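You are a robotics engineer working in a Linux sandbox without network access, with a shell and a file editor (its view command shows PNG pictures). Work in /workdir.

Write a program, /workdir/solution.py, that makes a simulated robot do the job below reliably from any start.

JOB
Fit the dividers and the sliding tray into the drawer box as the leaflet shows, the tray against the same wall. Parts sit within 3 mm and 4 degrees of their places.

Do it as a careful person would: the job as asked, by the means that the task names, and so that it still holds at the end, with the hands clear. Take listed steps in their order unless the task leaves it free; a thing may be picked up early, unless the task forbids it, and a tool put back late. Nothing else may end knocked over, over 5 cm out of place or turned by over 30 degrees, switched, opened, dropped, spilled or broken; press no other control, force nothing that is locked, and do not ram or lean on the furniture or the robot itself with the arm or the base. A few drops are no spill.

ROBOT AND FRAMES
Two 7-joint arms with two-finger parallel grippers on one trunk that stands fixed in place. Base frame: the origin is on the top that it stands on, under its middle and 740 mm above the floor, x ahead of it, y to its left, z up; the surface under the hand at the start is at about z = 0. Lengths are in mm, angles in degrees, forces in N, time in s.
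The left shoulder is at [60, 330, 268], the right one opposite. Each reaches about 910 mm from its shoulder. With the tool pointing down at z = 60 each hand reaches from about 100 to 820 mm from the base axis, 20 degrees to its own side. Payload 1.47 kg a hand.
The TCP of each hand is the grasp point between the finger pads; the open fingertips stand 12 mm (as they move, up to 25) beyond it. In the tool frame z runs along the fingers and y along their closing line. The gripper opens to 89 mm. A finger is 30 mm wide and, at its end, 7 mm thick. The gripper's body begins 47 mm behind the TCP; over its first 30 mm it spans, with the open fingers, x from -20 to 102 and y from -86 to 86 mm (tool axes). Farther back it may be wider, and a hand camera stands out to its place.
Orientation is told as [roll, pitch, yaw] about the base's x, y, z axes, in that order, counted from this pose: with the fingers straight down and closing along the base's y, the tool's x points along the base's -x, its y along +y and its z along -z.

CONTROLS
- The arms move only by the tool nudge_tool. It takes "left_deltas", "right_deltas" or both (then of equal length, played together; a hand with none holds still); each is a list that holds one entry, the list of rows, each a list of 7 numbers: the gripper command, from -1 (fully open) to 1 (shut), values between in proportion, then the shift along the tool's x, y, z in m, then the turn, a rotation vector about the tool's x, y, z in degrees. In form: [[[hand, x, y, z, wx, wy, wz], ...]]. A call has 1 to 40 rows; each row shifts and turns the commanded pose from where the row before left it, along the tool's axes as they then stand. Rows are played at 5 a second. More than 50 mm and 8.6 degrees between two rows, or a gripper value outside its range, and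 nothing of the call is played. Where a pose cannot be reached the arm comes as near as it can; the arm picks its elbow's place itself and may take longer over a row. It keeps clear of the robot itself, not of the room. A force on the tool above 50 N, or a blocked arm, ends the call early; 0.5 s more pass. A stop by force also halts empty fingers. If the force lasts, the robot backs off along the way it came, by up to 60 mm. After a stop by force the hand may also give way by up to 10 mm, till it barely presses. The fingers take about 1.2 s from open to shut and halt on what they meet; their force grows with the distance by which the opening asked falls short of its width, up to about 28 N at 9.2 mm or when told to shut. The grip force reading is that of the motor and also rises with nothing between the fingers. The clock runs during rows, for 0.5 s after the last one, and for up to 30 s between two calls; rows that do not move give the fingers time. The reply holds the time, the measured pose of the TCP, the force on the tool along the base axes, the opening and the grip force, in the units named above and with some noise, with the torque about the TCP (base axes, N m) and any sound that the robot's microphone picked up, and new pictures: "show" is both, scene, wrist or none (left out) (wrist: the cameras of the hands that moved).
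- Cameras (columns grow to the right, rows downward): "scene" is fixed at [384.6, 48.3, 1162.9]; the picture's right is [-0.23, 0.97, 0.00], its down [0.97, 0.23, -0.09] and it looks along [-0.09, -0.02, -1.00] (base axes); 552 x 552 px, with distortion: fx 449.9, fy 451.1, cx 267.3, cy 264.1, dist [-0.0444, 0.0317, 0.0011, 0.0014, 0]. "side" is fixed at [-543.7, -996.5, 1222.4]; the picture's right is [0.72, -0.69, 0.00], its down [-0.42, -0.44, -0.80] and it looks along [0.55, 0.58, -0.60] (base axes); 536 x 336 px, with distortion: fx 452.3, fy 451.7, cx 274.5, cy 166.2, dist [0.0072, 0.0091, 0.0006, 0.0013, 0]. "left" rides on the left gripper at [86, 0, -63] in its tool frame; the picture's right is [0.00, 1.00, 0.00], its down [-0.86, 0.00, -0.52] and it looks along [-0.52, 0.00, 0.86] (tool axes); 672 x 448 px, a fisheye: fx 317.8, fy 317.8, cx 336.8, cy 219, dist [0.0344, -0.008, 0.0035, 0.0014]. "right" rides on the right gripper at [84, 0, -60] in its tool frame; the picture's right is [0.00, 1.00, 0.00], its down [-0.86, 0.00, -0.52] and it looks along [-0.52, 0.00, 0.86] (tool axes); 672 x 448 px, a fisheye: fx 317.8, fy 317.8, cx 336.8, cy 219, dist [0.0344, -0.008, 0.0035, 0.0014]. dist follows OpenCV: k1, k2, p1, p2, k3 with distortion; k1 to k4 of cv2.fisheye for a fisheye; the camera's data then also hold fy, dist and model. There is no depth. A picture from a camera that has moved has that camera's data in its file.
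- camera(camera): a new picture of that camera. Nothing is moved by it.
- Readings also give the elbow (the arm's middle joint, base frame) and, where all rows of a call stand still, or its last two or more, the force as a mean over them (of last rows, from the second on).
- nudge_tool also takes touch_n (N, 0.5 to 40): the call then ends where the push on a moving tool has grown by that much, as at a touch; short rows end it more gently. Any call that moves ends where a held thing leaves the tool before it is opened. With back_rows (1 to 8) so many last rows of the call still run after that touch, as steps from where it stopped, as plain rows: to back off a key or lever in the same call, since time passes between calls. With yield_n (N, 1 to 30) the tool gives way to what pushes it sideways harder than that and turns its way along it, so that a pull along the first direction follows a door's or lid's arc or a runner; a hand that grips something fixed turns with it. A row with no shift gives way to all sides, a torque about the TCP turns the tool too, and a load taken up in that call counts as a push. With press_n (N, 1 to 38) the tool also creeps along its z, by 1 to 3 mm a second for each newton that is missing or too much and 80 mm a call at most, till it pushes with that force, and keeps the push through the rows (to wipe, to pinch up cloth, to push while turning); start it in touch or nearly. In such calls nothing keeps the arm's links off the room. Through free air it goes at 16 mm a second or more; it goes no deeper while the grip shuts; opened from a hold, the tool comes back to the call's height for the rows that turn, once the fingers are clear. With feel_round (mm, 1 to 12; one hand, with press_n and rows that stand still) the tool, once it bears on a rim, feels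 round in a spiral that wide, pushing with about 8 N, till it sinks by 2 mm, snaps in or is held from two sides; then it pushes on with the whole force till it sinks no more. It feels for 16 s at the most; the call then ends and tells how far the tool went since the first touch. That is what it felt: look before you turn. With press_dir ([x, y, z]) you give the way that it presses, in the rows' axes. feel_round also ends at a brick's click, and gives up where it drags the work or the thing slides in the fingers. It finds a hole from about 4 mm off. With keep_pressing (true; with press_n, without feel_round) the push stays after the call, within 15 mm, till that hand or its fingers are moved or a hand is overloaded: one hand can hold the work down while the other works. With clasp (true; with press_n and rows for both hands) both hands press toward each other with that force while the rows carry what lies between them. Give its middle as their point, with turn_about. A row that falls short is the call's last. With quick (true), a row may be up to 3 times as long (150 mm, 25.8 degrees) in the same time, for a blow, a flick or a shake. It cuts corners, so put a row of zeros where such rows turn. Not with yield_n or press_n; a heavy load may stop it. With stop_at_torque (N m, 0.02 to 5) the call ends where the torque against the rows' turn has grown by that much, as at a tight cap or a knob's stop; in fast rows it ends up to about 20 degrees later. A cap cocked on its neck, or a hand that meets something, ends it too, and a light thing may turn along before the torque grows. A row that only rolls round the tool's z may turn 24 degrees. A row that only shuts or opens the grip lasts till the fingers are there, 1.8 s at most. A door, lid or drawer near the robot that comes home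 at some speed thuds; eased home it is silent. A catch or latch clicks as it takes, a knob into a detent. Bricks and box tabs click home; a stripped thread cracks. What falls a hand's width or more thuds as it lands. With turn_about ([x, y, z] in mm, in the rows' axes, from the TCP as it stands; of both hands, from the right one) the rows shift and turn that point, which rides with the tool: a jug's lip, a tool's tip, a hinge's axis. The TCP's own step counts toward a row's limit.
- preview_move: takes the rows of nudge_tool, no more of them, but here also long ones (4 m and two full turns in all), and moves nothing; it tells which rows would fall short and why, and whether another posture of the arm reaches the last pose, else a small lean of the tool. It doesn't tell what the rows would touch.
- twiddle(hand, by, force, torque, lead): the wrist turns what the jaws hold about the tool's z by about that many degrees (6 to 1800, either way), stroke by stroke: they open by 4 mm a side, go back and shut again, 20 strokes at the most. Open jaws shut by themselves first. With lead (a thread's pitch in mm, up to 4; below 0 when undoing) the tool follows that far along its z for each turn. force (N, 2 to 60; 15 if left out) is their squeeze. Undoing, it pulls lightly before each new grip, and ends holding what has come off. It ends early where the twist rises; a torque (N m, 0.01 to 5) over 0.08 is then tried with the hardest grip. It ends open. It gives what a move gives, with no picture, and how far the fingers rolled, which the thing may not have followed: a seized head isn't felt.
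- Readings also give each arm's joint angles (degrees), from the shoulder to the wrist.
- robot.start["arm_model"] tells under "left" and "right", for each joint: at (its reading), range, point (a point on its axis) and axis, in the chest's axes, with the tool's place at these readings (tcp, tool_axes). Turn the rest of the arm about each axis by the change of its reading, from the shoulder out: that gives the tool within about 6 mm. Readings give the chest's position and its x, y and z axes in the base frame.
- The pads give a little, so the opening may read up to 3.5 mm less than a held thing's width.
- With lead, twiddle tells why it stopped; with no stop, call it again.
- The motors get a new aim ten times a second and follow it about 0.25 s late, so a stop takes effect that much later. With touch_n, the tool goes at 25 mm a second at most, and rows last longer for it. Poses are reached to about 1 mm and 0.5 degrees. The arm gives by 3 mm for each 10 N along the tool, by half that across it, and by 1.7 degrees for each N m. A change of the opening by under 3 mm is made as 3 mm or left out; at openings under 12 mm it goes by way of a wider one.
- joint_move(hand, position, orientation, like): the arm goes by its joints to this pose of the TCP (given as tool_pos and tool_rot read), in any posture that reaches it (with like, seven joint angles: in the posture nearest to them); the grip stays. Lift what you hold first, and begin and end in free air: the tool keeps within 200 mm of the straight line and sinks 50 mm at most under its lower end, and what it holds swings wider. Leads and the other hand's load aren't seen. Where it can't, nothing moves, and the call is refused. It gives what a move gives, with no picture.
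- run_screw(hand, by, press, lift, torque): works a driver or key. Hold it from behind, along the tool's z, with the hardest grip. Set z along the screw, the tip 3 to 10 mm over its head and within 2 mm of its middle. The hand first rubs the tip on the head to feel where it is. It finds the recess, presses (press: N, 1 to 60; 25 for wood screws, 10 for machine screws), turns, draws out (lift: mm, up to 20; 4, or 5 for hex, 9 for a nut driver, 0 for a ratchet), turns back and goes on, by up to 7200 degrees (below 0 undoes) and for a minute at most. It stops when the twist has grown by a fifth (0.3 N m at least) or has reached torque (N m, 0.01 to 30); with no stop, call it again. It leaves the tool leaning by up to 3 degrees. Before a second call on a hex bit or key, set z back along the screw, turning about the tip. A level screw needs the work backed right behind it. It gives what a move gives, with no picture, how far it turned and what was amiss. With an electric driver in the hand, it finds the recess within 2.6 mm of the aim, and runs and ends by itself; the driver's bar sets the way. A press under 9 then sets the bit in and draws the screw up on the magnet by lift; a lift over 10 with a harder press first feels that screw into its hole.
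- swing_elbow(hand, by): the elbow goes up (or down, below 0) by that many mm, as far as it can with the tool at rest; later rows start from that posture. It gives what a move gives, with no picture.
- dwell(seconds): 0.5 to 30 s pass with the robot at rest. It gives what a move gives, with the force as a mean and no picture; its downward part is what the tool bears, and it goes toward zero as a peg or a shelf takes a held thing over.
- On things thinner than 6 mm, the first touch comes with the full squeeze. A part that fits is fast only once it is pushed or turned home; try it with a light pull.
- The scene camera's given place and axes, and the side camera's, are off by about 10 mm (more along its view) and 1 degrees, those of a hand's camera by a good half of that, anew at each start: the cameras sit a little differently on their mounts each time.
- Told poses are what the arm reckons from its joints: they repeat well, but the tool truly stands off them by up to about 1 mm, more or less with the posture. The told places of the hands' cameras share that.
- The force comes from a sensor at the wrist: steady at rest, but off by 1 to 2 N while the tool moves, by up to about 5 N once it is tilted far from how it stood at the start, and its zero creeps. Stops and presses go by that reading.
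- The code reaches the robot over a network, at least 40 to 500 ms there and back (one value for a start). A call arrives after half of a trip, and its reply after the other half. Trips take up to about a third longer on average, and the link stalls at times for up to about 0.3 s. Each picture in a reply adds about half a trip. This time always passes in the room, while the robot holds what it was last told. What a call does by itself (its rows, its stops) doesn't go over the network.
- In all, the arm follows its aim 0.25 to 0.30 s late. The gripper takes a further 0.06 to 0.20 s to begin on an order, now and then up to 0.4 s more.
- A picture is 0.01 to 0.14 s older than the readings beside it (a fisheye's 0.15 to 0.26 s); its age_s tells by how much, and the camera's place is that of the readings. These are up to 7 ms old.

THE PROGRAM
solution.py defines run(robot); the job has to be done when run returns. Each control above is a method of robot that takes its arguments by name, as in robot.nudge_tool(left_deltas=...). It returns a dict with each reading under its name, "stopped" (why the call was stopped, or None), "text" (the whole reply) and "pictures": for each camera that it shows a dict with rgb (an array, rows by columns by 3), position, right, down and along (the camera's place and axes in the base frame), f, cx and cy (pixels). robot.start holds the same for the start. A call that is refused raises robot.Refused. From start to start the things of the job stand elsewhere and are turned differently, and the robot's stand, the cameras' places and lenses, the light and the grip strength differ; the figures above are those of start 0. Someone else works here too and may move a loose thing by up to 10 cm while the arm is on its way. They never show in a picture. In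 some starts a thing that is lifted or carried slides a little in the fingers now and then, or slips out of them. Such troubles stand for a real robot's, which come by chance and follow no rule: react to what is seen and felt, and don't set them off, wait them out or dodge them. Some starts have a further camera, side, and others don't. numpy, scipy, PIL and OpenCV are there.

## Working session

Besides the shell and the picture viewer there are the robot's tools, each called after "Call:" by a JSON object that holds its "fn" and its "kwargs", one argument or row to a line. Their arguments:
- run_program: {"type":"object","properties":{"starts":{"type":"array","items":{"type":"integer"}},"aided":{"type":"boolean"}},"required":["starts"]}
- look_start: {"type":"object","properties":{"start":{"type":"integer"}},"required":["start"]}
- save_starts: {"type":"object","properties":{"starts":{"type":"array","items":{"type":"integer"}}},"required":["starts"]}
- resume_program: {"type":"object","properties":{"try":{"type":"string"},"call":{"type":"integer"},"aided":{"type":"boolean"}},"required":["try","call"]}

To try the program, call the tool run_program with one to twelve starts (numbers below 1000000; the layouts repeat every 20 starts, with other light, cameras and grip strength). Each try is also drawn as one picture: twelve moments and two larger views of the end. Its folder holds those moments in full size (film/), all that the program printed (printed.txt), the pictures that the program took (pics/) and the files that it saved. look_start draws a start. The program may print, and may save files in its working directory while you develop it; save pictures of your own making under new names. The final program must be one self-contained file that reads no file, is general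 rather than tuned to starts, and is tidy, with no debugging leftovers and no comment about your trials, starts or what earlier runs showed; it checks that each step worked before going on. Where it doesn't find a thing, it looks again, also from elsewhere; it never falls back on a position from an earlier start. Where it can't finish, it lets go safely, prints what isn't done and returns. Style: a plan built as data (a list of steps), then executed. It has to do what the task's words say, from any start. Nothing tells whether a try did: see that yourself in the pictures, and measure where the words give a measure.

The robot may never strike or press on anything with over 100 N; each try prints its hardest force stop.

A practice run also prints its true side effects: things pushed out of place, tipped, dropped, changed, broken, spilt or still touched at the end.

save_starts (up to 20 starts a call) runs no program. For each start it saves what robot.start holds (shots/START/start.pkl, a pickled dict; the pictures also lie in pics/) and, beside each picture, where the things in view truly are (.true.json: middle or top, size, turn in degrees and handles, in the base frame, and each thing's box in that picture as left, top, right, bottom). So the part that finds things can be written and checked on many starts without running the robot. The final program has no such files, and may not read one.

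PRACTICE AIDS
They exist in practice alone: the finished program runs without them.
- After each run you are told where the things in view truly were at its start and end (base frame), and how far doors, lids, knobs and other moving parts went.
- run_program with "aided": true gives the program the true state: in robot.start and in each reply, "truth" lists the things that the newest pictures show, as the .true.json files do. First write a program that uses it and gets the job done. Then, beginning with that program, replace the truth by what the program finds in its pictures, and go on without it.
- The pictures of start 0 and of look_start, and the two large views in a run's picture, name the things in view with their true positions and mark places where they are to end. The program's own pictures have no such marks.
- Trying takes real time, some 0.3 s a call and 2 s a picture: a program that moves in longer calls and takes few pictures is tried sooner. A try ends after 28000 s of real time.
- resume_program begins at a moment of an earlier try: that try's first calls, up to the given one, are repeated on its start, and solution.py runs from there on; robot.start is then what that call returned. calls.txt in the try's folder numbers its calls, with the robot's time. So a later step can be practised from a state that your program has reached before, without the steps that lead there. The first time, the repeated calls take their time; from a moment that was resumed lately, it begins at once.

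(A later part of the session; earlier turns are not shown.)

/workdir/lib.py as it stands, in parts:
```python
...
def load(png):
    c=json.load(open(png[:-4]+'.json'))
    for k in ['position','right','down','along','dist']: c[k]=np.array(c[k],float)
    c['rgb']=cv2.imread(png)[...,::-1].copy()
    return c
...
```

View /tmp/a.png

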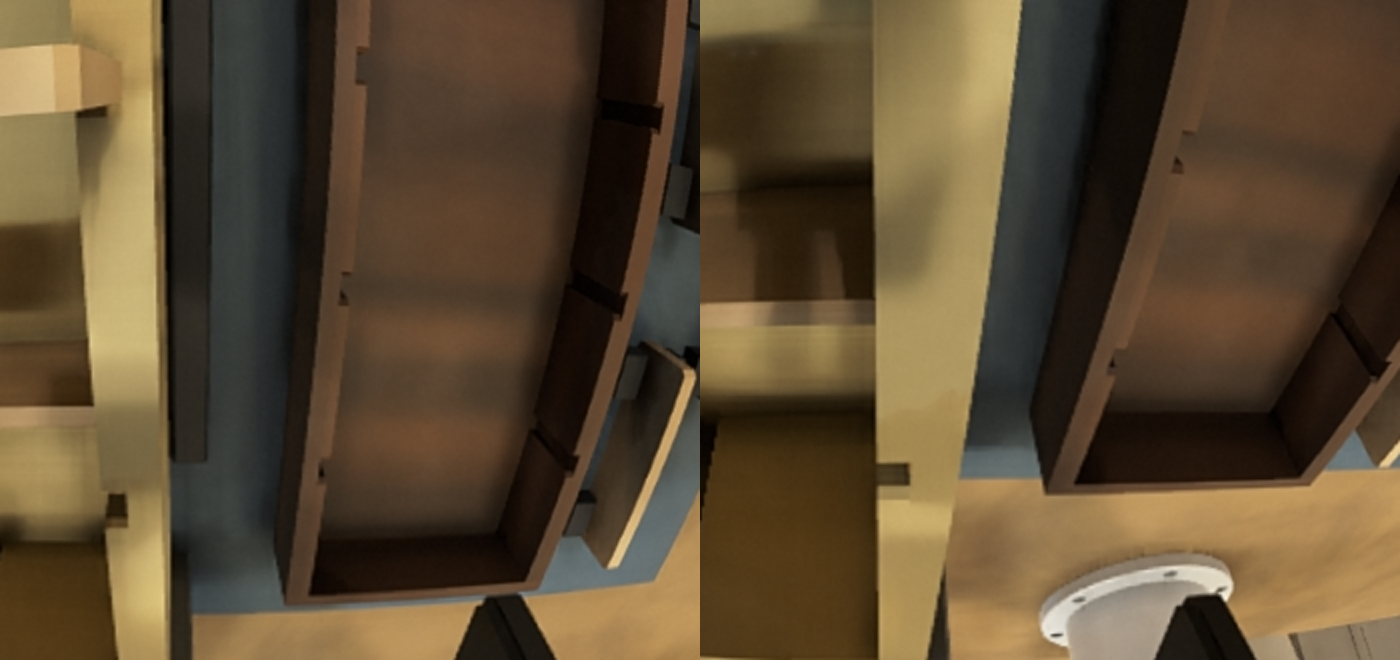

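```bash
cd /workdir && cat > dd.py <<'E'
import pickle,glob,numpy as np
def sets(pat='runs/014_*/drop*.pkl'):
    for f in sorted(glob.glob(pat)):
        d=pickle.load(open(f,'rb')); d['name']=f.split('start')[1].replace('/drop','_')[:-4]; yield d
def odd(d):
    by=d['hosts']['box'][1]; out=[]
    for t in d['truth']:
        if t['name']!=d['part']: continue
        c=np.array(t['centre']); 
        home=t['tilt']==0 and (c[2] in (35,27,43,85) or c[2] in(30,83) and False) and abs((t['yaw']+45)%90-45)<2
        if not home: out.append(t)
    return out
if __name__=='__main__':
    for d in sets():
        by=d['hosts']['box'][1]
        print(d['name'],d['part'][:6],len(d['views']),'at',(d['at'][:3]-[0,by,0]).round(),[((np.array(t['centre'])-[0,by,0]).round().tolist(),t['yaw'],t['tilt'],t['foot_top_z']) for t in odd(d)])
E
python3 dd.py | sed 's/\.0//g'
```

```text
131_0 long d 5 at [359. 137. 182.] [([362, 208, 60], -12, 90, [57, 63])]
131_1 cross  5 at [392.  96. 186.] [([371, 201, 35], 0, 6, [12, 57]), ([382, 174, 41], 0, 125, [26, 57])]
131_2 tray d 5 at [ 441. -338.  166.] []
131_3 slidin 5 at [ 386. -156.  171.] [([368, -223, 30], -90, 0, [12, 48])]
131_4 long d 5 at [409.  65. 182.] [([361, 181, 32], 0, 143, [12, 52]), ([382, 220, 76], -52, 76, [18, 134])]
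132_1 long d 5 at [383. 270. 182.] [([355, 397, 28], -14, 115, [0, 56])]
132_3 cross  5 at [397.  59. 181.] [([381, 159, 49], 0, 0, [26, 71]), ([371, 341, 35], 0, 5, [12, 57])]
132_4 cross  5 at [382.  28. 151.] [([381, 158, 49], 0, 0, [26, 71]), ([371, 340, 35], 0, 5, [12, 57])]
132_5 slidin 5 at [381.  35. 171.] [([380, 57, 83], -90, 0, [65, 101])]
133_0 long d 5 at [369. 270. 103.] []
133_3 cross  5 at [369. 234. 182.] []
133_4 cross  5 at [380.  29. 149.] []
133_5 slidin 5 at [381.  35. 159.] [([398, 74, 104], -90, 10, [65, 142])]
134_7 tray d 5 at [318. -51. 168.] [([361, -225, 15], -35, 90, [12, 18])]
134_8 tray d 5 at [381.  88. 152.] [([361, -225, 15], -35, 90, [12, 18])]
134_9 tray d 5 at [440.  87. 138.] [([361, -225, 15], -35, 90, [12, 18])]
135_0 long d 5 at [355. 109. 181.] [([365, 226, 48], 0, 25, [26, 69])]
135_1 cross  5 at [370. 197. 116.] [([371, 235, 35], 0, 6, [12, 57])]
135_2 tray d 5 at [ 309. -192.  167.] [([340, -239, 20], 15, 90, [17, 23])]
135_3 slidin 5 at [ 391. -101.  170.] [([383, -96, 72], -57, 90, [20, 124])]
135_4 long d 5 at [412.  35. 183.] [([365, 226, 48], 0, 26, [26, 69]), ([366, 76, 72], -26, 88, [20, 124])]
136_7 tray d 5 at [324.  31. 168.] [([355, -70, 80], 65, 0, [65, 95])]
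136_8 tray d 5 at [382.  32. 165.] [([379, 12, 114], 87, 5, [95, 133]), ([355, -70, 80], 65, 0, [65, 95])]
136_9 tray d 5 at [440.  88. 135.] [([379, 12, 114], 87, 5, [95, 133]), ([355, -70, 80], 65, 0, [65, 95])]
137_0 long d 5 at [360. 161. 182.] [([351, 252, 49], -3, 0, [26, 71])]
137_1 cross  5 at [371. 197.  97.] []
137_2 tray d 5 at [ 301. -338.  168.] []
137_3 slidin 5 at [ 371. -100.  170.] [([349, -146, 126], 89, 2, [104, 149])]
137_4 long d 5 at [421. -53. 184.] [([351, 252, 49], -3, 0, [26, 71]), ([400, -0, 23], -65, 90, [20, 26])]
138_3 cross  5 at [371. 233. 182.] []
138_4 cross  5 at [416.  29. 181.] [([395, 45, 101], 3, 13, [51, 152])]
138_5 slidin 5 at [409.  35. 171.] [([384, 70, 100], -89, 13, [55, 145])]
139_7 tray d 5 at [321.  34. 167.] [([316, -19, 79], 77, 18, [50, 107])]
139_8 tray d 5 at [381.  33. 168.] [([316, -19, 79], 76, 18, [50, 107]), ([381, -10, 67], -90, 118, [19, 115])]
139_9 tray d 5 at [438.  88. 133.] [([316, -19, 79], 76, 18, [50, 107]), ([381, -10, 67], -90, 118, [19, 115])]
140_7 tray d 5 at [ 312. -135.  168.] [([308, -223, 27], 25, 0, [12, 42])]
140_8 tray d 5 at [383.  86. 133.] [([382, 87, 106], 91, 8, [85, 128])]
140_9 tray d 5 at [440.  85. 132.] [([384, 88, 106], 90, 8, [85, 128])]
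141_3 cross  5 at [394.  88. 182.] [([381, 165, 33], 0, 28, [12, 54])]
141_4 cross  5 at [382.  29. 150.] [([381, 165, 33], 0, 28, [12, 54])]
141_5 slidin 5 at [ 388. -129.  170.] [([374, -265, 30], 88, 180, [12, 48])]
```

```bash
cd /workdir && ls && wc -l src/*.py && cat build.py && cat src/a_head.py src/b_geom.py
```

```text
base.py
build.py
dd.py
ds.py
ds8.py
ex
exp.py
fit0.py
lib.py
mont.py
pics
proto_aided.py
runs
shots
solution.py
src
src_011
src_012
src_013
start0
summ.py
t1.py
t10.py
t11.py
t2.py
t3.py
t4.py
t5.py
t6.py
t7.py
t8.py
t9.py
tmp
vt.py
   42 src/a_head.py
  112 src/b_geom.py
  182 src/c_vision.py
  110 src/d_arm.py
  311 src/e_job.py
   58 src/z_dev.py
  815 total
import sys,glob
final='final' in sys.argv
out=''
for f in sorted(glob.glob('/workdir/src/[a-y]_*.py'))+([] if final else ['/workdir/src/z_dev.py']):
    out+=''.join(l for l in open(f) if not (final and l.rstrip().endswith('#dev')))
open('/workdir/solution.py','w').write(out.rstrip()+'\n')
compile(out,'solution.py','exec'); print(len(out.split('\n')),'lines')
"""Fit the dividers and the sliding tray into the drawer box, as the leaflet shows.

Lengths are in mm, angles in degrees. A pose is [x, y, z, roll, pitch, yaw] in the base frame: of
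a hand's TCP, or of the middle of a thing's top. A part's own x runs along its length; a hand's own
x points away from its camera, its y along the closing line and its z from the fingers to the wrist.
"""
from collections import namedtuple

import cv2
import numpy as np
from scipy.ndimage import gaussian_filter, map_coordinates
from scipy.spatial.transform import Rotation

# ---------------------------------------------------------------- the kit and the plan

BOARD_TOP = 12.0
BOX_DEPTH, BOX_WIDTH, BOX_WALL, BOX_HEIGHT, BOX_FLOOR = 240.0, 280.0, 12.0, 92.0, 8.0
LONG_GROOVES = (-40.0, 40.0)
CROSS_GROOVES = (-84.0, -28.0, 28.0, 84.0)
TRAY_GROOVES = (-58.5, 0.0, 58.5)
TRAY_SIDE, TRAY_END, TRAY_FLOOR = 8.0, 5.0, 5.0

# play: how far a part may be off along its length; touch: the push (N) it takes without turning in the grip
Part = namedtuple("Part", "name length width height play touch")
LONG = Part("long divider", 288.0, 6.0, 45.0, 1.2, 2.4)
CROSS = Part("cross divider", 248.0, 6.0, 45.0, 1.2, 2.6)
TRAY = Part("sliding tray", 234.0, 104.0, 36.0, 2.0, 3.0)
SHORT = Part("tray divider", 93.0, 6.0, 30.0, 0.7, 4.0)

# The leaflet's steps. A place is (x, y, yaw) in the host: the box's x points to its back and its
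# y to its left wall, as seen from the drawer front.
Step = namedtuple("Step", "action part host place")
TRAY_STEP = Step("fit", TRAY, "box", (0.0, (BOX_WIDTH - TRAY.width) / 2, 0.0))
PLAN = [
    *[Step("fit", LONG, "box", (x, 0.0, 90.0)) for x in LONG_GROOVES],
    *[Step("fit", CROSS, "box", (0.0, y, 0.0)) for y in CROSS_GROOVES],
    TRAY_STEP,
    *[Step("fit", SHORT, "tray", (x, 0.0, 90.0)) for x in TRAY_GROOVES],
    TRAY_STEP._replace(action="align"),
]
ATTEMPTS, OFFERS = 6, 4


# ---------------------------------------------------------------- geometry

UP = np.array([0.0, 0.0, 1.0])


def axes(angles):
    return Rotation.from_euler("xyz", angles, degrees=True).as_matrix()


def turn(vector):
    return Rotation.from_rotvec(vector, degrees=True).as_matrix()


def pose_of(x=0.0, y=0.0, z=0.0, roll=0.0, pitch=0.0, yaw=0.0):
    return np.array([x, y, z, roll, pitch, yaw], float)


def to_base(pose, points):
    return np.asarray(points, float) @ axes(pose[3:]).T + pose[:3]


def to_local(pose, points):
    return (np.asarray(points, float) - pose[:3]) @ axes(pose[3:])


def angles_of(matrix):
    return Rotation.from_matrix(matrix).as_euler("xyz", degrees=True)


def compose(pose, local):
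    return np.concatenate([to_base(pose, local[:3]), angles_of(axes(pose[3:]) @ axes(local[3:]))])


def relative(frame, pose):
    return np.concatenate([to_local(frame, pose[:3]), angles_of(axes(frame[3:]).T @ axes(pose[3:]))])


def inverse(pose):
    return relative(pose, pose_of())


def fold(angle, period=360.0):
    return (angle + period / 2) % period - period / 2


def at_height(pose, z):
    return pose + pose_of(z=z - pose[2])


def block(part, margin=0.0):
    """A part's body as slices along its length: the four corners of each."""
    half = part.width / 2 + margin
    return np.array([[(x, y, z) for y in (-half, half) for z in (margin, -part.height - margin)]
                     for x in np.linspace(-1, 1, 13) * (part.length / 2 + margin)])


class Outline:
    """Points on a thing's top edges, each with its edge's direction, brighter side and name."""

    def __init__(self, edges, spacing=4.0):
        rows, names = [], []
        for name, a, b, bright in edges:
            a, b, bright = (np.array([*v, 0.0][:3], float) for v in (a, b, bright))
            length = np.linalg.norm(b - a)
            count = max(3, int(length / spacing))
            rows += [(a + (b - a) * (i + 0.5) / count, (b - a) / length, bright) for i in range(count)]
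            names += [name] * count
        self.points, self.along, self.bright = (np.array(column) for column in zip(*rows))
        self.names = np.array(names)


def spans(half, gaps, margin=6.0):
    """The stretches from -half to half that keep clear of the gaps."""
    cuts = [-half] + [gap + side * margin for gap in gaps for side in (-1, 1)] + [half]
    return list(zip(cuts[::2], cuts[1::2]))


def box_outline():
    x, y, edges = BOX_DEPTH / 2, BOX_WIDTH / 2, []
    for s in (1, -1):
        edges += [("end", (s * x, a), (s * x, b), (s, 0)) for a, b in spans(y - 4, CROSS_GROOVES)]
        edges += [("side", (a, s * y), (b, s * y), (0, s)) for a, b in spans(x - 4, LONG_GROOVES)]
        edges += [("side", (4 - x, s * (y + BOX_WALL)), (x + 6, s * (y + BOX_WALL)), (0, -s))]
    return Outline(edges + [("end", (x + BOX_WALL, -y), (x + BOX_WALL, y), (-1, 0))], 5.0)


def tray_outline(outside):
    x, y, edges = TRAY.length / 2, TRAY.width / 2, []
    xi, yi = x - TRAY_END, y - TRAY_SIDE
    for s in (1, -1):
        edges += [("side", (a, s * yi), (b, s * yi), (0, s)) for a, b in spans(xi - 3, TRAY_GROOVES)]
        edges += [("end", (s * xi, 3 - yi), (s * xi, yi - 3), (s, 0))]
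        if outside:
            edges += [("side", (2 - x, s * y), (x - 2, s * y), (0, -s)),
                      ("end", (s * x, 2 - y), (s * x, y - 2), (-s, 0))]
    return Outline(edges)


def divider_outline(part):
    x, y, edges = part.length / 2, part.width / 2, []
    for s in (1, -1):
        edges += [("side", (a, s * y), (b, s * y), (0, -s))
                  for a, b in spans(x - 2, CROSS_GROOVES if part is LONG else ())]
        edges += [("end", (s * x, -y / 2), (s * x, y / 2), (-s, 0))]
    return Outline(edges)


BOX_RIM = box_outline()
TRAY_INSIDE = tray_outline(outside=False)
OUTLINES = {TRAY: tray_outline(outside=True), **{p: divider_outline(p) for p in (LONG, CROSS, SHORT)}}
```

```bash
cd /workdir && cat src/c_vision.py src/d_arm.py
```

```text
# ---------------------------------------------------------------- vision

MOUNT_DOUBT = np.array([6.0, 6.0, 10.0, 0.6, 0.6, 0.6])
Fit = namedtuple("Fit", "pose side end")


def fingertip(gap):
    """How far the fingertips stand beyond the TCP."""
    return 25.0 - 13.0 * (gap / 89.0) ** 2


class View:
    """A hand camera's picture; mount is the shared correction of that camera's told place."""

    def __init__(self, picture, mount, hand, gap):
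        self.picture, self.mount = picture, mount
        u, _, vt = np.linalg.svd(np.stack([picture[k] for k in ("right", "down", "along")], 1))
        self.told_axes, self.told_place = u @ vt, np.array(picture["position"], float)
        self.rgb = gaussian_filter(picture["rgb"].astype(np.float32), (0.6, 0.6, 0))
        tone = np.maximum(picture["rgb"] @ np.float32([0.9, 0.2, -0.3]), 0)
        self.light = gaussian_filter(tone ** 3, 0.6)  # edges are blurred evenly in light, not in tone
        self.tone = np.cbrt(self.light)
        self.clear = self._clear_of_hand(hand, gap)

    def _clear_of_hand(self, hand, gap):
        rows, columns = self.tone.shape
        clear = np.zeros((rows, columns), np.uint8)
        cv2.circle(clear, (round(self.picture["cx"]), round(self.picture["cy"])), 335, 1, -1)
        tip = -fingertip(gap) - 1
        profile = [(-1, tip), (10, tip), (17, -8), (22, 18), (-1, 44), (40 - gap / 4, 44)]
        for s in (1, -1):
            finger = np.array([(x, s * (gap / 2 + y), z) for y, z in profile for x in (-18, 18)])
            hull = cv2.convexHull(self.project(to_base(hand, finger)).astype(np.int32))
            cv2.fillConvexPoly(clear, hull, 0)
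        clear[rows - 45:] = 0
        clear = cv2.erode(clear, np.ones((9, 9), np.uint8))
        clear[:3] = clear[:, :3] = clear[:, -3:] = 0
        return clear

    def hide(self, part, pose):
        """Leave out what a part at this pose covers."""
        slices = self.project(to_base(pose, block(part, 2.0))).astype(np.int32)
        for pair in zip(slices, slices[1:]):
            cv2.fillConvexPoly(self.clear, cv2.convexHull(np.concatenate(pair)), 0)
        return self

    def place(self):
        return self.told_place + self.told_axes @ self.mount[:3]

    def project(self, points):
        local = (points - self.place()) @ (self.told_axes @ turn(self.mount[3:]))
        radius = np.maximum(np.hypot(local[..., 0], local[..., 1]), 1e-9)
        angle = np.arctan2(radius, local[..., 2])
        scale = angle * np.polyval([*self.picture["dist"][::-1], 1.0], angle ** 2) / radius
        focal, middle = ([self.picture[k] for k in pair] for pair in (("f", "fy"), ("cx", "cy")))
        return local[..., :2] * scale[..., None] * focal + middle

    def shows(self, pixels):
        top = np.array(self.clear.shape[::-1]) - 1
        index = np.clip(np.round(pixels), 0, top).astype(int)
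        return self.clear[index[..., 1], index[..., 0]] > 0

    def colours(self, points):
        pixels = self.project(points)
        index = np.round(pixels[self.shows(pixels)]).astype(int)
        return self.rgb[index[:, 1], index[:, 0]]

    def find_edges(self, outline, pose, reach):
        """Per outline point: the best dark-to-bright step within reach (px), its normal, and
        whether the point is in view and a step was found."""
        pixels = self.project(to_base(pose, outline.points))
        along = self.project(to_base(pose, outline.points + outline.along)) - pixels
        along /= np.linalg.norm(along, axis=1, keepdims=True)
        normal = along[:, ::-1] * [-1, 1]
        bright = self.project(to_base(pose, outline.points + outline.bright)) - pixels
        normal *= np.sign((normal * bright).sum(1, keepdims=True))
        steps = np.arange(-reach - 1, reach + 1.01, 0.25)
        probe = pixels[:, None] + steps[:, None] * normal[:, None]
        light = sum(map_coordinates(self.light, (probe + k * along[:, None]).T[::-1], order=1, mode="nearest").T
                    for k in (-1, 0, 1)) / 3
        tone, each = np.cbrt(light), np.arange(len(pixels))
        contrast, slope = tone[:, 4:] - tone[:, :-4], light[:, 4:] - light[:, :-4]
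        close = np.abs(np.arange(slope.shape[1]) - contrast.argmax(1)[:, None] - 2) <= 4
        peak = np.where(close, slope, -np.inf).argmax(1)
        inner = np.clip(peak, 2, slope.shape[1] - 3)
        before, top, after = (slope[each, inner + k] for k in (-2, 0, 2))
        offset = steps[inner + 2] + np.clip((before - after) / np.minimum(before - 2 * top + after, -1e-6) / 4, -0.5, 0.5)
        seen = self.shows(pixels)
        found = seen & (peak == inner) & (contrast[each, inner] > 1.5 + 0.012 * tone[each, inner])
        return pixels + offset[:, None] * normal, normal, seen, found


def misses(view, outline, pose, edges):
    target, normal, _, found = edges
    return ((view.project(to_base(pose, outline.points[found])) - target[found]) * normal[found]).sum(1)


def agreement(views, outline, pose, within=1.0):
    """The share of the side points and of the end points in view that lie on a real edge."""
    seen, hit = [], []
    for view in views:
        edges = view.find_edges(outline, pose, 3)
        near = edges[3].copy()
        near[edges[3]] = np.abs(misses(view, outline, pose, edges)) < within
        seen.append(edges[2])
        hit.append(near)
    seen, hit = np.sum(seen, 0), np.sum(hit, 0)
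    return [hit[outline.names == name].sum() / max(seen[outline.names == name].sum(), 2) for name in ("side", "end")]


def hue(views, outline, pose):
    """Green over red on the top that an outline bounds: lower for dark wood than for pale wood."""
    colours = np.concatenate([view.colours(to_base(pose, outline.points + 3 * outline.bright)) for view in views])
    return np.median((colours[:, 1] + 1) / (colours[:, 0] + 1)) if len(colours) else np.nan


def fit(views, outline, pose, doubt=(9, 9, 0, 0, 0, 5), reaches=(8, 5, 3, 2), sightings=None):
    """Lay an outline on the edges in the views; the pose may change about as much as its doubt allows.
    With sightings (the pose as each view alone tells it) the camera's mount is corrected as well."""
    mount = views[0].mount
    values, prior = np.concatenate([pose, mount]), np.concatenate([pose, np.zeros(6)])
    doubt = np.concatenate([doubt, MOUNT_DOUBT * bool(sightings)])
    free = np.flatnonzero(doubt)

    def residuals(trial):
        mount[:] = trial[6:]
        return np.concatenate([misses(view, outline, trial[:6], e) for view, e in zip(views, edges)])

    for reach in reaches:
        if sightings:
            edges = [view.find_edges(outline, seen, 2) for view, seen in zip(views, sightings)]
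        else:
            edges = [view.find_edges(outline, values[:6], reach) for view in views]
        slopes = np.stack([(residuals(values + 0.01 * np.eye(12)[i]) - residuals(values)) / 0.01 for i in free], 1)
        for scale in np.geomspace(reach, max(0.3, reach / 8), 6):
            miss = residuals(values)
            weighted = slopes.T / (scale ** 2 + miss ** 2) / 8
            values[free] -= np.linalg.solve(weighted @ slopes + np.diag(doubt[free] ** -2.0),
                                            weighted @ miss + (values - prior)[free] / doubt[free] ** 2)
        mount[:], sightings = values[6:], None
    return Fit(values[:6], *agreement(views, outline, values[:6]))


def search(views, outline, centre, reach, yaws, count=1, cell=1.5, blur=1.0):
    """The best level poses of an outline at the height of centre, within reach (x, y) of it."""
    margin = int(np.linalg.norm(outline.points, axis=1).max() / cell) + 2
    xs, ys = (centre[k] + cell * np.arange(-int(reach[k] / cell) - margin, int(reach[k] / cell) + margin + 1) for k in (0, 1))
    grid = np.stack(np.broadcast_arrays(xs[:, None], ys[None], centre[2]), -1)
    field, cover = 0.0, 0.0
    for view in views:
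        pixels = view.project(grid).astype(np.float32)
        flat = np.log(cv2.remap(view.tone, pixels[..., 0], pixels[..., 1], cv2.INTER_LINEAR) + 25)
        slope = np.stack(np.gradient(gaussian_filter(flat, blur / cell), cell), -1)
        shown = view.shows(pixels)[..., None]
        field = field + shown * slope / (np.linalg.norm(slope, axis=-1, keepdims=True) + 0.06 / blur)
        cover = cover + shown
    field = (field / np.maximum(cover, 1)).astype(np.float32)
    weights = sum(share * (outline.names == name) / (outline.names == name).sum() for name, share in (("side", 0.7), ("end", 0.3)))
    best, best_yaw = -1.0, 0.0
    for yaw in yaws:
        rot = axes([0, 0, yaw])
        cells = np.round(outline.points @ rot.T / cell).astype(int) + margin
        template = np.zeros((2 * margin + 1, 2 * margin + 1, 2), np.float32)
        np.add.at(template, (cells[:, 0], cells[:, 1]), (outline.bright @ rot.T)[:, :2] * weights[:, None])
        score = cv2.matchTemplate(field, template, cv2.TM_CCORR)
        best, best_yaw = np.maximum(best, score), np.where(score > best, yaw, best_yaw)
    poses = []
    for _ in range(count):
        i, j = np.unravel_index(best.argmax(), best.shape)
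        poses.append(np.array([xs[i + margin], ys[j + margin], centre[2], 0.0, 0.0, best_yaw[i, j]]))
        local = np.abs(to_local(poses[-1], grid[margin:-margin, margin:-margin]))
        best[(local[..., 0] < margin * cell / 2) & (local[..., 1] < 5)] = -1
    return poses


def locate(views, outline, centre, reach, yaws, doubt, rises=(0,), count=1, cell=1.5, blur=1.5):
    """Fits that start from the best places of a search at some heights, the most convincing first."""
    fits = [fit(views, outline, pose, doubt) for rise in rises
            for pose in search(views, outline, centre[:3] + rise * UP, reach, yaws, count, cell, blur)]
    return sorted(fits, key=lambda f: -(f.side + f.end / 2))


# ---------------------------------------------------------------- arms

FULL_GAP = 88.8
TOOL_AXES = np.array([-1.0, 1.0, -1.0])


class Trouble(Exception):
    """An attempt went wrong; the step may be tried again."""


class Dropped(Trouble):
    pass


class Arm:
    """One arm. Its yaw runs from 0 to 360, with the last joint near its middle at 180."""

    def __init__(self, robot, name, side):
        self.robot, self.name, self.side = robot, name, side
        self.mount, self.eye, self.pale_hue = np.zeros(6), None, None
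        self.grip, self.hold, self.origin = -1.0, None, None
        self.aim = pose_of(yaw=0.0 if side * robot.start[f"{name}_joint angles"][6] < 0 else 360.0)
        self.read(robot.start)
        self.aim = self.pose.copy()

    def read(self, reply):
        self.reply = reply
        self.pose = pose_of(*reply[f"{self.name}_tool_pos"], *reply[f"{self.name}_tool_rot"])
        self.pose[5] = self.aim[5] + fold(self.pose[5] - self.aim[5])
        self.gap = reply[f"{self.name}_finger_gap"]
        self.force, self.torque = (np.array(reply[f"{self.name}_{key}"], float) for key in ("force", "torque"))

    def rows_to(self, goal, stride, via):
        way = goal - self.aim
        count = int(np.ceil(max(1, np.linalg.norm(way[:3]) / stride, np.abs(way[3:]).sum() / 8)))
        poses = [self.aim, *via, *(self.aim + way * (i + 1) / count for i in range(count))]
        steps = [relative(a, b) for a, b in zip(poses, poses[1:])]
        turns = Rotation.from_euler("xyz", [step[3:] for step in steps], degrees=True).as_rotvec(degrees=True)
        return [[self.grip, *(step[:3] * TOOL_AXES / 1000).tolist(), *(vector * TOOL_AXES).tolist()]
                for step, vector in zip(steps, turns)]

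    def move(self, goal, stride=40.0, rest=1, touch=None, look=False, via=()):
        """Go straight to a pose. With touch (N) stop at a contact and tell whether there was one."""
        goal = np.concatenate([goal[:5], [goal[5] % 360]])
        rows = self.rows_to(goal, stride, via) + [[self.grip] + [0.0] * 6] * rest
        options, stop = {"touch_n": touch} if touch else {}, None
        while rows and not stop:
            batch, rows = rows[:40], rows[40:]
            reply = self.robot.nudge_tool(**{f"{self.name}_deltas": [batch]}, **options,
                                          show="wrist" if look and not rows else "none")
            stop = reply["stopped"]
        self.aim = goal
        self.read(reply)
        log_move(self, goal, stop)  #dev
        self.aim = goal + (self.pose - goal) * (1.0 if stop else 0.5)  # the robot's own aim creeps
        touched = bool(stop and touch) and "measured" not in stop
        if self.hold is not None and (self.gap < 2.5 or "left the tool" in (stop or "")):
            self.hold = None
            raise Dropped("the part slipped out of the fingers")
        if stop and not touched:
            raise Trouble(f"the {self.name} hand was stopped")
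        return touched

    def shift(self, z, **options):
        return self.move(self.aim + pose_of(z=z), **options)

    def settle(self, goal, along, across, lever=100.0, rounds=4):
        """Come down on a pose until it is met, sideways also as far out as lever. The joints stick
        in small steps, so each new approach starts from higher up."""
        for again in range(rounds):
            if again:
                self.shift(12, rest=0)
            self.move(goal)
            miss = relative(self.pose, goal)
            if abs(miss[0]) <= along and abs(miss[1]) + lever * abs(np.radians(miss[5])) <= across:
                break

    def stir(self, radius):
        """Go round in a shrinking spiral, so that a lightly pressed part finds its way between edges."""
        spiral = np.interp(np.arange(16), (0, 8, 15), (radius, radius, 0.6)) * np.exp(1j * np.pi / 4 * np.arange(16))
        self.move(self.aim, rest=3, via=[self.aim + pose_of(z.real, z.imag) for z in spiral])

    def jaws(self, gap, **options):
        self.grip = float(np.clip(1 - 2 * gap / FULL_GAP, -1, 1))
        self.move(self.aim, rest=2, **options)

    def release(self, gap):
        self.hold = None
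        self.jaws(gap)

    def travel(self, goal, height, stride=40.0, **options):
        """Rise to a height, cross at it, and come down on the goal."""
        height = max(height, goal[2])
        if self.aim[2] < height - 1:
            self.move(at_height(self.aim, height), stride=stride, rest=0)
        if goal[2] < height - 1:
            self.move(at_height(goal, height), stride=stride, rest=0)
        self.move(goal, stride=stride, **options)

    def view(self):
        return View(self.reply["pictures"][self.name], self.mount, self.pose, self.gap)

    def look_from(self, goal, height, **options):
        self.travel(goal, height, rest=2, look=True, **options)
        return self.view()

    def park(self):
        self.travel(pose_of(330, 460 * self.side, 300, yaw=180), 300)
```

```bash
cd /workdir && cat src/e_job.py src/z_dev.py
```

```text
# ---------------------------------------------------------------- the job

RIM = BOARD_TOP + BOX_HEIGHT
CLEAR = RIM + 90.0
KNUCKLES = 32.0


def convincing(found, side=0.7, end=0.45):
    return found.side >= side and found.end >= end


class Job:
    def __init__(self, robot):
        self.left, self.right = Arm(robot, "left", 1), Arm(robot, "right", -1)
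        self.hosts, self.busy = {}, None

    # -- finding things

    def above_box(self, x, y, z, yaw=180.0):
        return compose(self.hosts["box"], pose_of(x, y, z, yaw=yaw))

    def use(self, arm):
        """Make room for an arm, and correct its camera's mount before its first work."""
        if self.busy is not arm:
            (self.right if arm is self.left else self.left).park()
            self.busy = arm
        if "box" not in self.hosts:
            self.find_box(arm)
        if arm.eye is None:
            self.calibrate(arm)

    def find_box(self, arm):
        for x, y, z in ((440, 0, 320), (440, 130, 320), (440, -130, 320), (360, 0, 360), (500, 0, 360)):
            view = arm.look_from(pose_of(x, y, z, yaw=180), z)
            found = locate([view], BOX_RIM, pose_of(x - 50, y, RIM), (140, 260), np.arange(-30, 31, 2),
                           (10, 10, 8, 1, 1, 2), np.arange(-24, 25, 6), cell=2.5, blur=2.5)[0]
            log("box seen", found)  #dev
            if convincing(found, 0.65, 0.65):
                self.hosts["box"] = pose_of(*found.pose[:2], RIM, yaw=found.pose[5])
                return
        raise Trouble("the drawer box was not found")

    def calibrate(self, arm):
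        side, views, sightings = arm.side, [], []
        for x, y, z, yaw in ((45, -60, 130, 180), (45, 60, 130, 180), (45, 0, 55, 180), (0, -65 * side, 55, 180 - 90 * side),
                             (-35, -65 * side, 130, 180 - 90 * side), (0, 65 * side, 110, 180 + 90 * side)):
            view = arm.look_from(self.above_box(x, y, z, yaw), RIM + z)
            found = locate([view], BOX_RIM, self.hosts["box"], (32, 32), self.hosts["box"][5] + np.arange(-3, 4),
                           (10, 10, 8, 1, 1, 2), np.arange(-24, 25, 6), cell=2.0, blur=2.0)[0]
            log("sighting", found)  #dev
            if convincing(found, 0.6, 0.6):
                views.append(view)
                sightings.append(found.pose)
        found = fit(views, BOX_RIM, self.hosts["box"], (15, 15, 0.3, 0, 0, 5), (30, 5, 3, 2), sightings) if len(views) > 3 else None
        log("calibrated", found, arm.mount)  #dev
        if not found or not convincing(found, 0.7, 0.7):
            arm.mount[:] = 0
            del self.hosts["box"]
            raise Trouble("the box's rim was not seen well enough")
        self.hosts["box"] = at_height(found.pose, RIM)
        arm.eye, arm.pale_hue = to_local(arm.pose, view.place()), hue(views, BOX_RIM, found.pose)

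    def sight_host(self, name, views):
        """Bring the pose of the box or of the tray in it up to date."""
        outline, pose = (BOX_RIM if name == "box" else TRAY_INSIDE), self.hosts[name]
        doubt = (6, 6, 1.5, 0, 0, 3)
        found = fit(views, outline, pose, doubt, (6, 4, 2))
        if not convincing(found, 0.55, 0.55):
            found = locate(views, outline, pose, (100, 100), pose[5] + np.arange(-20, 21), doubt, count=3)[0]
        log("host", name, found, found.pose - pose)  #dev
        if not convincing(found, 0.55, 0.55):
            raise Trouble(f"the {name} is not where it was")
        self.hosts[name] = at_height(found.pose, pose[2])

    def in_box(self, pose):
        return np.all(np.abs(to_local(self.hosts["box"], pose[:3])[:2]) < (BOX_DEPTH / 2, BOX_WIDTH / 2))

    def standing_parts(self, arm, views, part, centre):
        """The poses of the upright parts of a kind that the views show beside the box."""
        outline, poses = OUTLINES[part], []
        for found in locate(views, outline, centre, (130, 170), self.hosts["box"][5] + np.arange(-30, 31),
                            (6, 6, 6, 0, 0, 3), count=3 if part is TRAY else 8):
            pale = hue(views, outline, found.pose) / arm.pale_hue
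            twin = any(abs(y) < 4 and abs(x) < part.length for x, y, _ in (to_local(pose, found.pose[:3]) for pose in poses))
            log("   ", part.name, found, pale, twin)  #dev
            if convincing(found, 0.85, 0.2) and (part is TRAY or (pale > 0.86) == (part is not CROSS)) and not twin and not self.in_box(found.pose):
                poses.append(at_height(found.pose, centre[2]) if abs(found.pose[2] - centre[2]) < 4 else found.pose)
        return poses

    def find_part(self, part):
        """An arm, and the pose of a part of this kind that stands beside the box."""
        first = self.left if part in (LONG, CROSS) else self.right
        for arm, x in ((first, 60), (first, 0), (self.right if first is self.left else self.left, 60)):
            self.use(arm)
            views = [arm.look_from(self.above_box(x, y * arm.side, 170), RIM + 170) for y in (240, 360)]
            centre = at_height(self.above_box(0, 310 * arm.side, 0), BOARD_TOP + part.height)
            poses = self.standing_parts(arm, views, part, centre)
            if poses:
                return arm, min(poses, key=lambda pose: abs(to_local(self.hosts["box"], pose[:3])[1]))
        raise Trouble(f"no {part.name} was found")

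    # -- picking

    def grip_depth(self, step, top):
        """How deep the fingers can take a part without the knuckles meeting the box, here or at its place."""
        if step.part is TRAY:
            return 24.0
        depth = 22.0
        for pose in (top, self.seat(step)):
            sideways = np.abs(to_local(self.hosts["box"], to_base(pose, [(0, y, 0) for y in range(-66, 67, 3)]))[:, :2])
            into_wall = (sideways - (BOX_DEPTH / 2, BOX_WIDTH / 2)).max(1)
            if np.any((into_wall > 0) & (into_wall < BOX_WALL)):
                depth = min(depth, pose[2] + fingertip(0) + KNUCKLES - RIM)
        return depth

    def pick(self, arm, step, pose):
        part, pose = step.part, pose_of(*pose[:5], 180 + fold(pose[5], 180))
        line = pose_of(y=(TRAY.width - TRAY_SIDE) / 2 if part is TRAY else 0.0)
        thickness = TRAY_SIDE if part is TRAY else part.width
        depth = self.grip_depth(step, compose(pose, line))
        arm.grip = 1 - 2 * (thickness + (14 if depth > 15 else 8)) / FULL_GAP
        view = arm.look_from(compose(pose, line + pose_of(8 - part.length / 2 - arm.eye[0], -arm.eye[1], 55)), CLEAR)
        found = fit([view], OUTLINES[part], pose, (6, 6, 1.5 if part is TRAY else 0, 0, 0, 3))
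        log("close", found, found.pose - pose)  #dev
        if not convincing(found, 0.7, 0.3):
            raise Trouble(f"the {part.name} is no longer where it was")
        pose = at_height(found.pose, pose[2])
        above = compose(pose, line + pose_of(z=fingertip(thickness) + 7))
        arm.settle(above, 1.5, 1.0, rounds=2)
        if arm.shift(above[2] - 7 - depth - arm.pose[2], stride=5, touch=4):
            raise Trouble(f"the fingers landed on something at the {part.name}")
        arm.jaws(0, look=True)
        held = fit([arm.view()], OUTLINES[part], pose, (0, 4, 0, 0, 0, 2))
        log("held", held, held.pose - pose, relative(arm.pose, held.pose))  #dev
        if abs(arm.gap - thickness) > 2 or held.side < 0.5:
            arm.release(arm.gap + 10)
            raise Trouble(f"the grip on the {part.name} is not right")
        arm.hold, arm.origin = relative(arm.pose, held.pose), arm.aim.copy()
        arm.shift(25, stride=8, rest=0)

    # -- fitting

    def seat(self, step):
        """The pose of a step's part when it is home."""
        floor = BOX_HEIGHT - BOX_FLOOR if step.host == "box" else TRAY.height - TRAY_FLOOR
        height = step.part.height + (LONG.height if step.part is TRAY else 0)
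        return compose(self.hosts[step.host], pose_of(*step.place[:2], height - floor, yaw=step.place[2]))

    def hand_for(self, arm, step, bottom, offset):
        """The hand's pose that has the held part over its place, with its lower edge at a height."""
        seat = self.seat(step)
        seat[5] = 180 + fold(seat[5] - 180 + 45 * arm.side, 180) - 45 * arm.side
        return compose(compose(at_height(seat, bottom + step.part.height), offset), inverse(arm.hold))

    def look_ahead(self, arm, step, offset):
        """Carry the held part over its place and see from there how its host stands."""
        over_wall = self.hand_for(arm, step, RIM + 30, offset + pose_of(9 - step.part.length / 2 - arm.eye[0]))
        view = arm.look_from(over_wall, over_wall[2], stride=30)
        self.sight_host(step.host, [view.hide(step.part, compose(arm.pose, arm.hold))])

    def bears(self, arm, part, idle):
        """Whether the held part rests on something, going by the change of the wrist's readings."""
        force, torque = (np.array([arm.force, arm.torque]) - idle) @ axes(arm.pose[3:])
        torque -= np.cross(to_base(arm.hold, -part.height * UP) / 1000, force)
        log("probe", force, torque)  #dev
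        return force[2] > 1.1 or abs(torque[1]) > 0.13

    def enter(self, arm, step, offset):
        """Let the held part down past the rim in small steps; where it bears on the rim, rub it in."""
        part = step.part
        for _ in range(OFFERS):
            self.look_ahead(arm, step, offset)
            goal = self.hand_for(arm, step, self.hosts[step.host][2] + 18, offset)
            arm.settle(goal, 0.7, 0.9, part.length / 2, rounds=3)
            log("offer", relative(goal, arm.pose))  #dev
            idle = np.array([arm.force, arm.torque])
            arm.move(goal - pose_of(z=17.5), stride=4, rest=0, touch=part.touch)
            for z in arm.aim[2] - 1.6 * np.arange(1, 6):
                arm.move(at_height(arm.aim, z), rest=3)
                for radius in (2.4, 4.0):
                    if self.bears(arm, part, idle):
                        log("STIR", radius, arm.pose[2] - goal[2] + 18)  #dev
                        arm.stir(radius)
                if self.bears(arm, part, idle):
                    log("SNAG", part.name, step.place)  #dev
                    break
            else:
                return
        raise Trouble(f"the {part.name} would not go in")

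    def sink(self, arm, step):
        """Lower the held part till it stands, pushing harder only where it stops on the way."""
        home, pushes = self.seat(step)[2] - arm.hold[2], [4, 6, 9, 12]
        for _ in range(12):
            before = arm.pose[2]
            arm.move(at_height(arm.aim, home - 3), stride=4, touch=pushes[0])
            log("sunk", arm.pose[2] - home)  #dev
            if arm.pose[2] > before - 1.5:
                pushes.pop(0)
            if arm.pose[2] < home + 1.5 or not pushes:
                break
            if arm.pose[2] > home + 19:
                arm.shift(-1.6, rest=0)
                arm.stir(2.0)
        if arm.pose[2] > home + 19:
            raise Trouble(f"the {step.part.name} does not go down")

    def slide_tray(self, arm, tray):
        """With a hold on the tray, which stands at this pose, square it and bring it up to the wall."""
        seat, grip = at_height(self.seat(TRAY_STEP), tray[2]), relative(tray, arm.pose)
        seat[5] = tray[5] + fold(seat[5] - tray[5], 180)
        wall = pose_of(*axes(self.hosts["box"][3:])[:, 1])
        goal = at_height(compose(seat, grip), arm.aim[2] + 1)
        met = arm.move(goal - 1.5 * wall, stride=2, touch=3) or arm.move(goal + 5 * wall, stride=1, touch=3)
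        log("slid", arm.pose - goal, met)  #dev

    def press_home(self, arm, step):
        """Press on a divider's top with the shut fingers, and feel that it is there and down."""
        home = self.seat(step)[2] + fingertip(0)
        arm.move(at_height(arm.aim, max(arm.aim[2] + 28, home + 8)), rest=0)
        arm.jaws(0)
        if arm.gap > 2.5:
            arm.release(14)
            return False
        touched = arm.move(at_height(arm.aim, home - 6), stride=3, touch=4 if step.part is SHORT else 7)
        log("pressed", arm.pose[2] - home, touched)  #dev
        return touched and abs(arm.pose[2] - home) < 2.5

    def tray_miss(self, arm):
        """Look from two places how far the tray is from where it belongs."""
        views = [arm.look_from(self.above_box(45, y, 105), RIM + 105) for y in (40, 130)]
        self.sight_host("box", views)
        self.hosts["tray"] = self.seat(TRAY_STEP)
        self.sight_host("tray", views)
        miss = relative(self.seat(TRAY_STEP), self.hosts["tray"])
        log("TRAY", miss)  #dev
        return np.hypot(*miss[:2]) + abs(miss[5])

    def put_back(self, arm):
        if arm.hold is not None:
            arm.travel(arm.origin + pose_of(z=40), arm.origin[2] + RIM + 20, stride=30)
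            for _ in range(4):
                arm.settle(arm.origin + pose_of(z=22), 1.0, 0.7, rounds=3)
                if not arm.shift(-23, stride=4, touch=3) or arm.pose[2] < arm.origin[2] + 4:
                    break
                arm.shift(20, rest=0)
            arm.release(arm.gap + 8)

    # -- the plan's actions

    def fit(self, step):
        part = step.part
        arm, pose = self.find_part(part)
        self.pick(arm, step, pose)
        offset = pose_of(y=5.0 if part is TRAY else 0.0)
        self.enter(arm, step, offset)
        self.sink(arm, step)
        held = compose(arm.pose, arm.hold)
        if part is TRAY:
            self.slide_tray(arm, held)
            arm.shift(-3, stride=1, touch=3)
        elif part is SHORT:
            across = pose_of(*step.place[:2], yaw=step.place[2])
            across[5] += 180 * (abs(fold(held[5] - self.seat(step)[5])) > 90)
            self.slide_tray(arm, compose(held, inverse(across)))
        arm.release(20 if part is TRAY else 14)
        if not (self.tray_miss(arm) < 20 if part is TRAY else self.press_home(arm, step)):
            log("BAD", step.part.name, step.place)  #dev
            return False
        return True

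    def align(self, step):
        """Make sure that the tray stands against its wall; if not, slide it there by its middle divider."""
        arm = self.right
        self.use(arm)
        if self.tray_miss(arm) < 1.8:
            return True
        grip = compose(self.hosts["tray"], pose_of(z=fingertip(0) - 15, yaw=270))
        arm.grip = 1 - 2 * 20 / FULL_GAP
        arm.travel(grip + pose_of(z=25), CLEAR)
        if arm.shift(-25, stride=5, touch=4):
            raise Trouble("the fingers landed on something at the tray")
        arm.jaws(0)
        self.slide_tray(arm, self.hosts["tray"])
        arm.release(16)
        if self.tray_miss(arm) > 1.8:
            raise Trouble("the tray is not yet against its wall")
        return True

    def do(self, step):
        for _ in range(ATTEMPTS):
            try:
                return getattr(self, step.action)(step)
            except Trouble as trouble:
                print(f"{step.part.name}: {trouble}")
                log("TROUBLE", str(trouble))  #dev
                if isinstance(trouble, Dropped): log_drop(self, step)  #dev
                self.put_back(self.busy)
        return False


def run(robot):
    job = Job(robot)
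    for number, step in enumerate(PLAN):
        log("=== step", number, step)  #dev
        if not job.do(step):
            print("Not done:", ", ".join(later.part.name for later in PLAN[number:]))
            break
    job.busy.park()
    log_end(job)  #dev


np.set_printoptions(precision=2, suppress=True, linewidth=200)
_LOG = open("log.txt", "w")
_BRIEF = []
def _fmt(a):
    if isinstance(a, Fit): return "%s %.2f %.2f" % (a.pose, a.side, a.end)
    if isinstance(a, float): return "%.2f" % a
    return str(a)
def log(*a, sep=" "):
    print(*map(_fmt, a), sep=sep, file=_LOG, flush=True)
    if a[0] in ("BAD",): _BRIEF.append(" ".join(map(_fmt, a)))
def log_move(arm, goal, stop):
    heard = [l for l in arm.reply["text"].split("\n") if "heard" in l]
    pics = "PIC" if arm.reply.get("pictures") else ""
    if arm.reply.get("pictures") and arm.hold is not None:
        for t in arm.reply.get("truth", []):
            if "divider" in t["name"] or "tray" in t["name"] or "box" in t["name"]:
                if np.linalg.norm(np.array(t["centre"])[:2] - arm.pose[:2]) < 70 and t["centre"][2] > 105:
                    log("TRUE held", t["name"], to_local(arm.pose, t["centre"]), "hold", arm.hold, t["yaw"], t["tilt"])
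                elif "box" in t["name"] or "sliding" in t["name"]:
                    log("TRUE host", t["name"], t["centre"], t["yaw"])
    log("  .", arm.name[0], goal, "err", arm.pose - goal, "f", arm.force, arm.torque, "gap", arm.gap, "t", arm.reply["clock"], pics, (stop or "")[:90], *heard)
def log_truth(job, arm, step):
    pass
def log_drop(job, step):
    arm = job.busy
    at = arm.pose.copy()
    log("DROP", step.part.name, at, "from", arm.origin)
    arm.grip = -1.0
    arm.move(at_height(arm.aim, 300))
    for dx, dy in ((60, -80), (60, 80)):
        arm.look_from(pose_of(380 + dx, at[1] + dy, 300, yaw=180), 300)
    for t in arm.reply.get("truth", []):
        if t["name"] == step.part.name: log("  lies", t)
def log_end(job):
    print("\n".join(_BRIEF)); print("clock", job.busy.reply["clock"])
class Butterfingers:
    """Practice only: lets go of the held part after so many rows."""
    def __init__(self, robot):
        self.robot, self.start, self.Refused, self.fuse = robot, robot.start, robot.Refused, None
        self.rng = np.random.default_rng(int(robot.start["pictures"]["scene"]["rgb"].astype(np.int64).sum()) + SALT)
    def __getattr__(self, name):
        return getattr(self.robot, name)
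    def nudge_tool(self, **kw):
        key = [k for k in kw if k.endswith("deltas")][0]
        rows = kw[key][0]
        if self.fuse is None or self.fuse >= len(rows) or rows[0][0] < 0.99:
            if self.fuse is not None and rows[0][0] > 0.99: self.fuse -= len(rows)
            return self.robot.nudge_tool(**kw)
        rows = [list(r) for r in rows[:self.fuse + 4]]
        for r in rows[self.fuse:]: r[0] = 0.65
        self.fuse = None
        self.robot.nudge_tool(**{key: [rows + [[0.65] + [0.0] * 6] * 2]})
        reply = self.robot.nudge_tool(**{key: [[[1.0] + [0.0] * 6] * 2]})
        reply["stopped"] = "left the tool (practice)"
        return reply
SALT = 0
```

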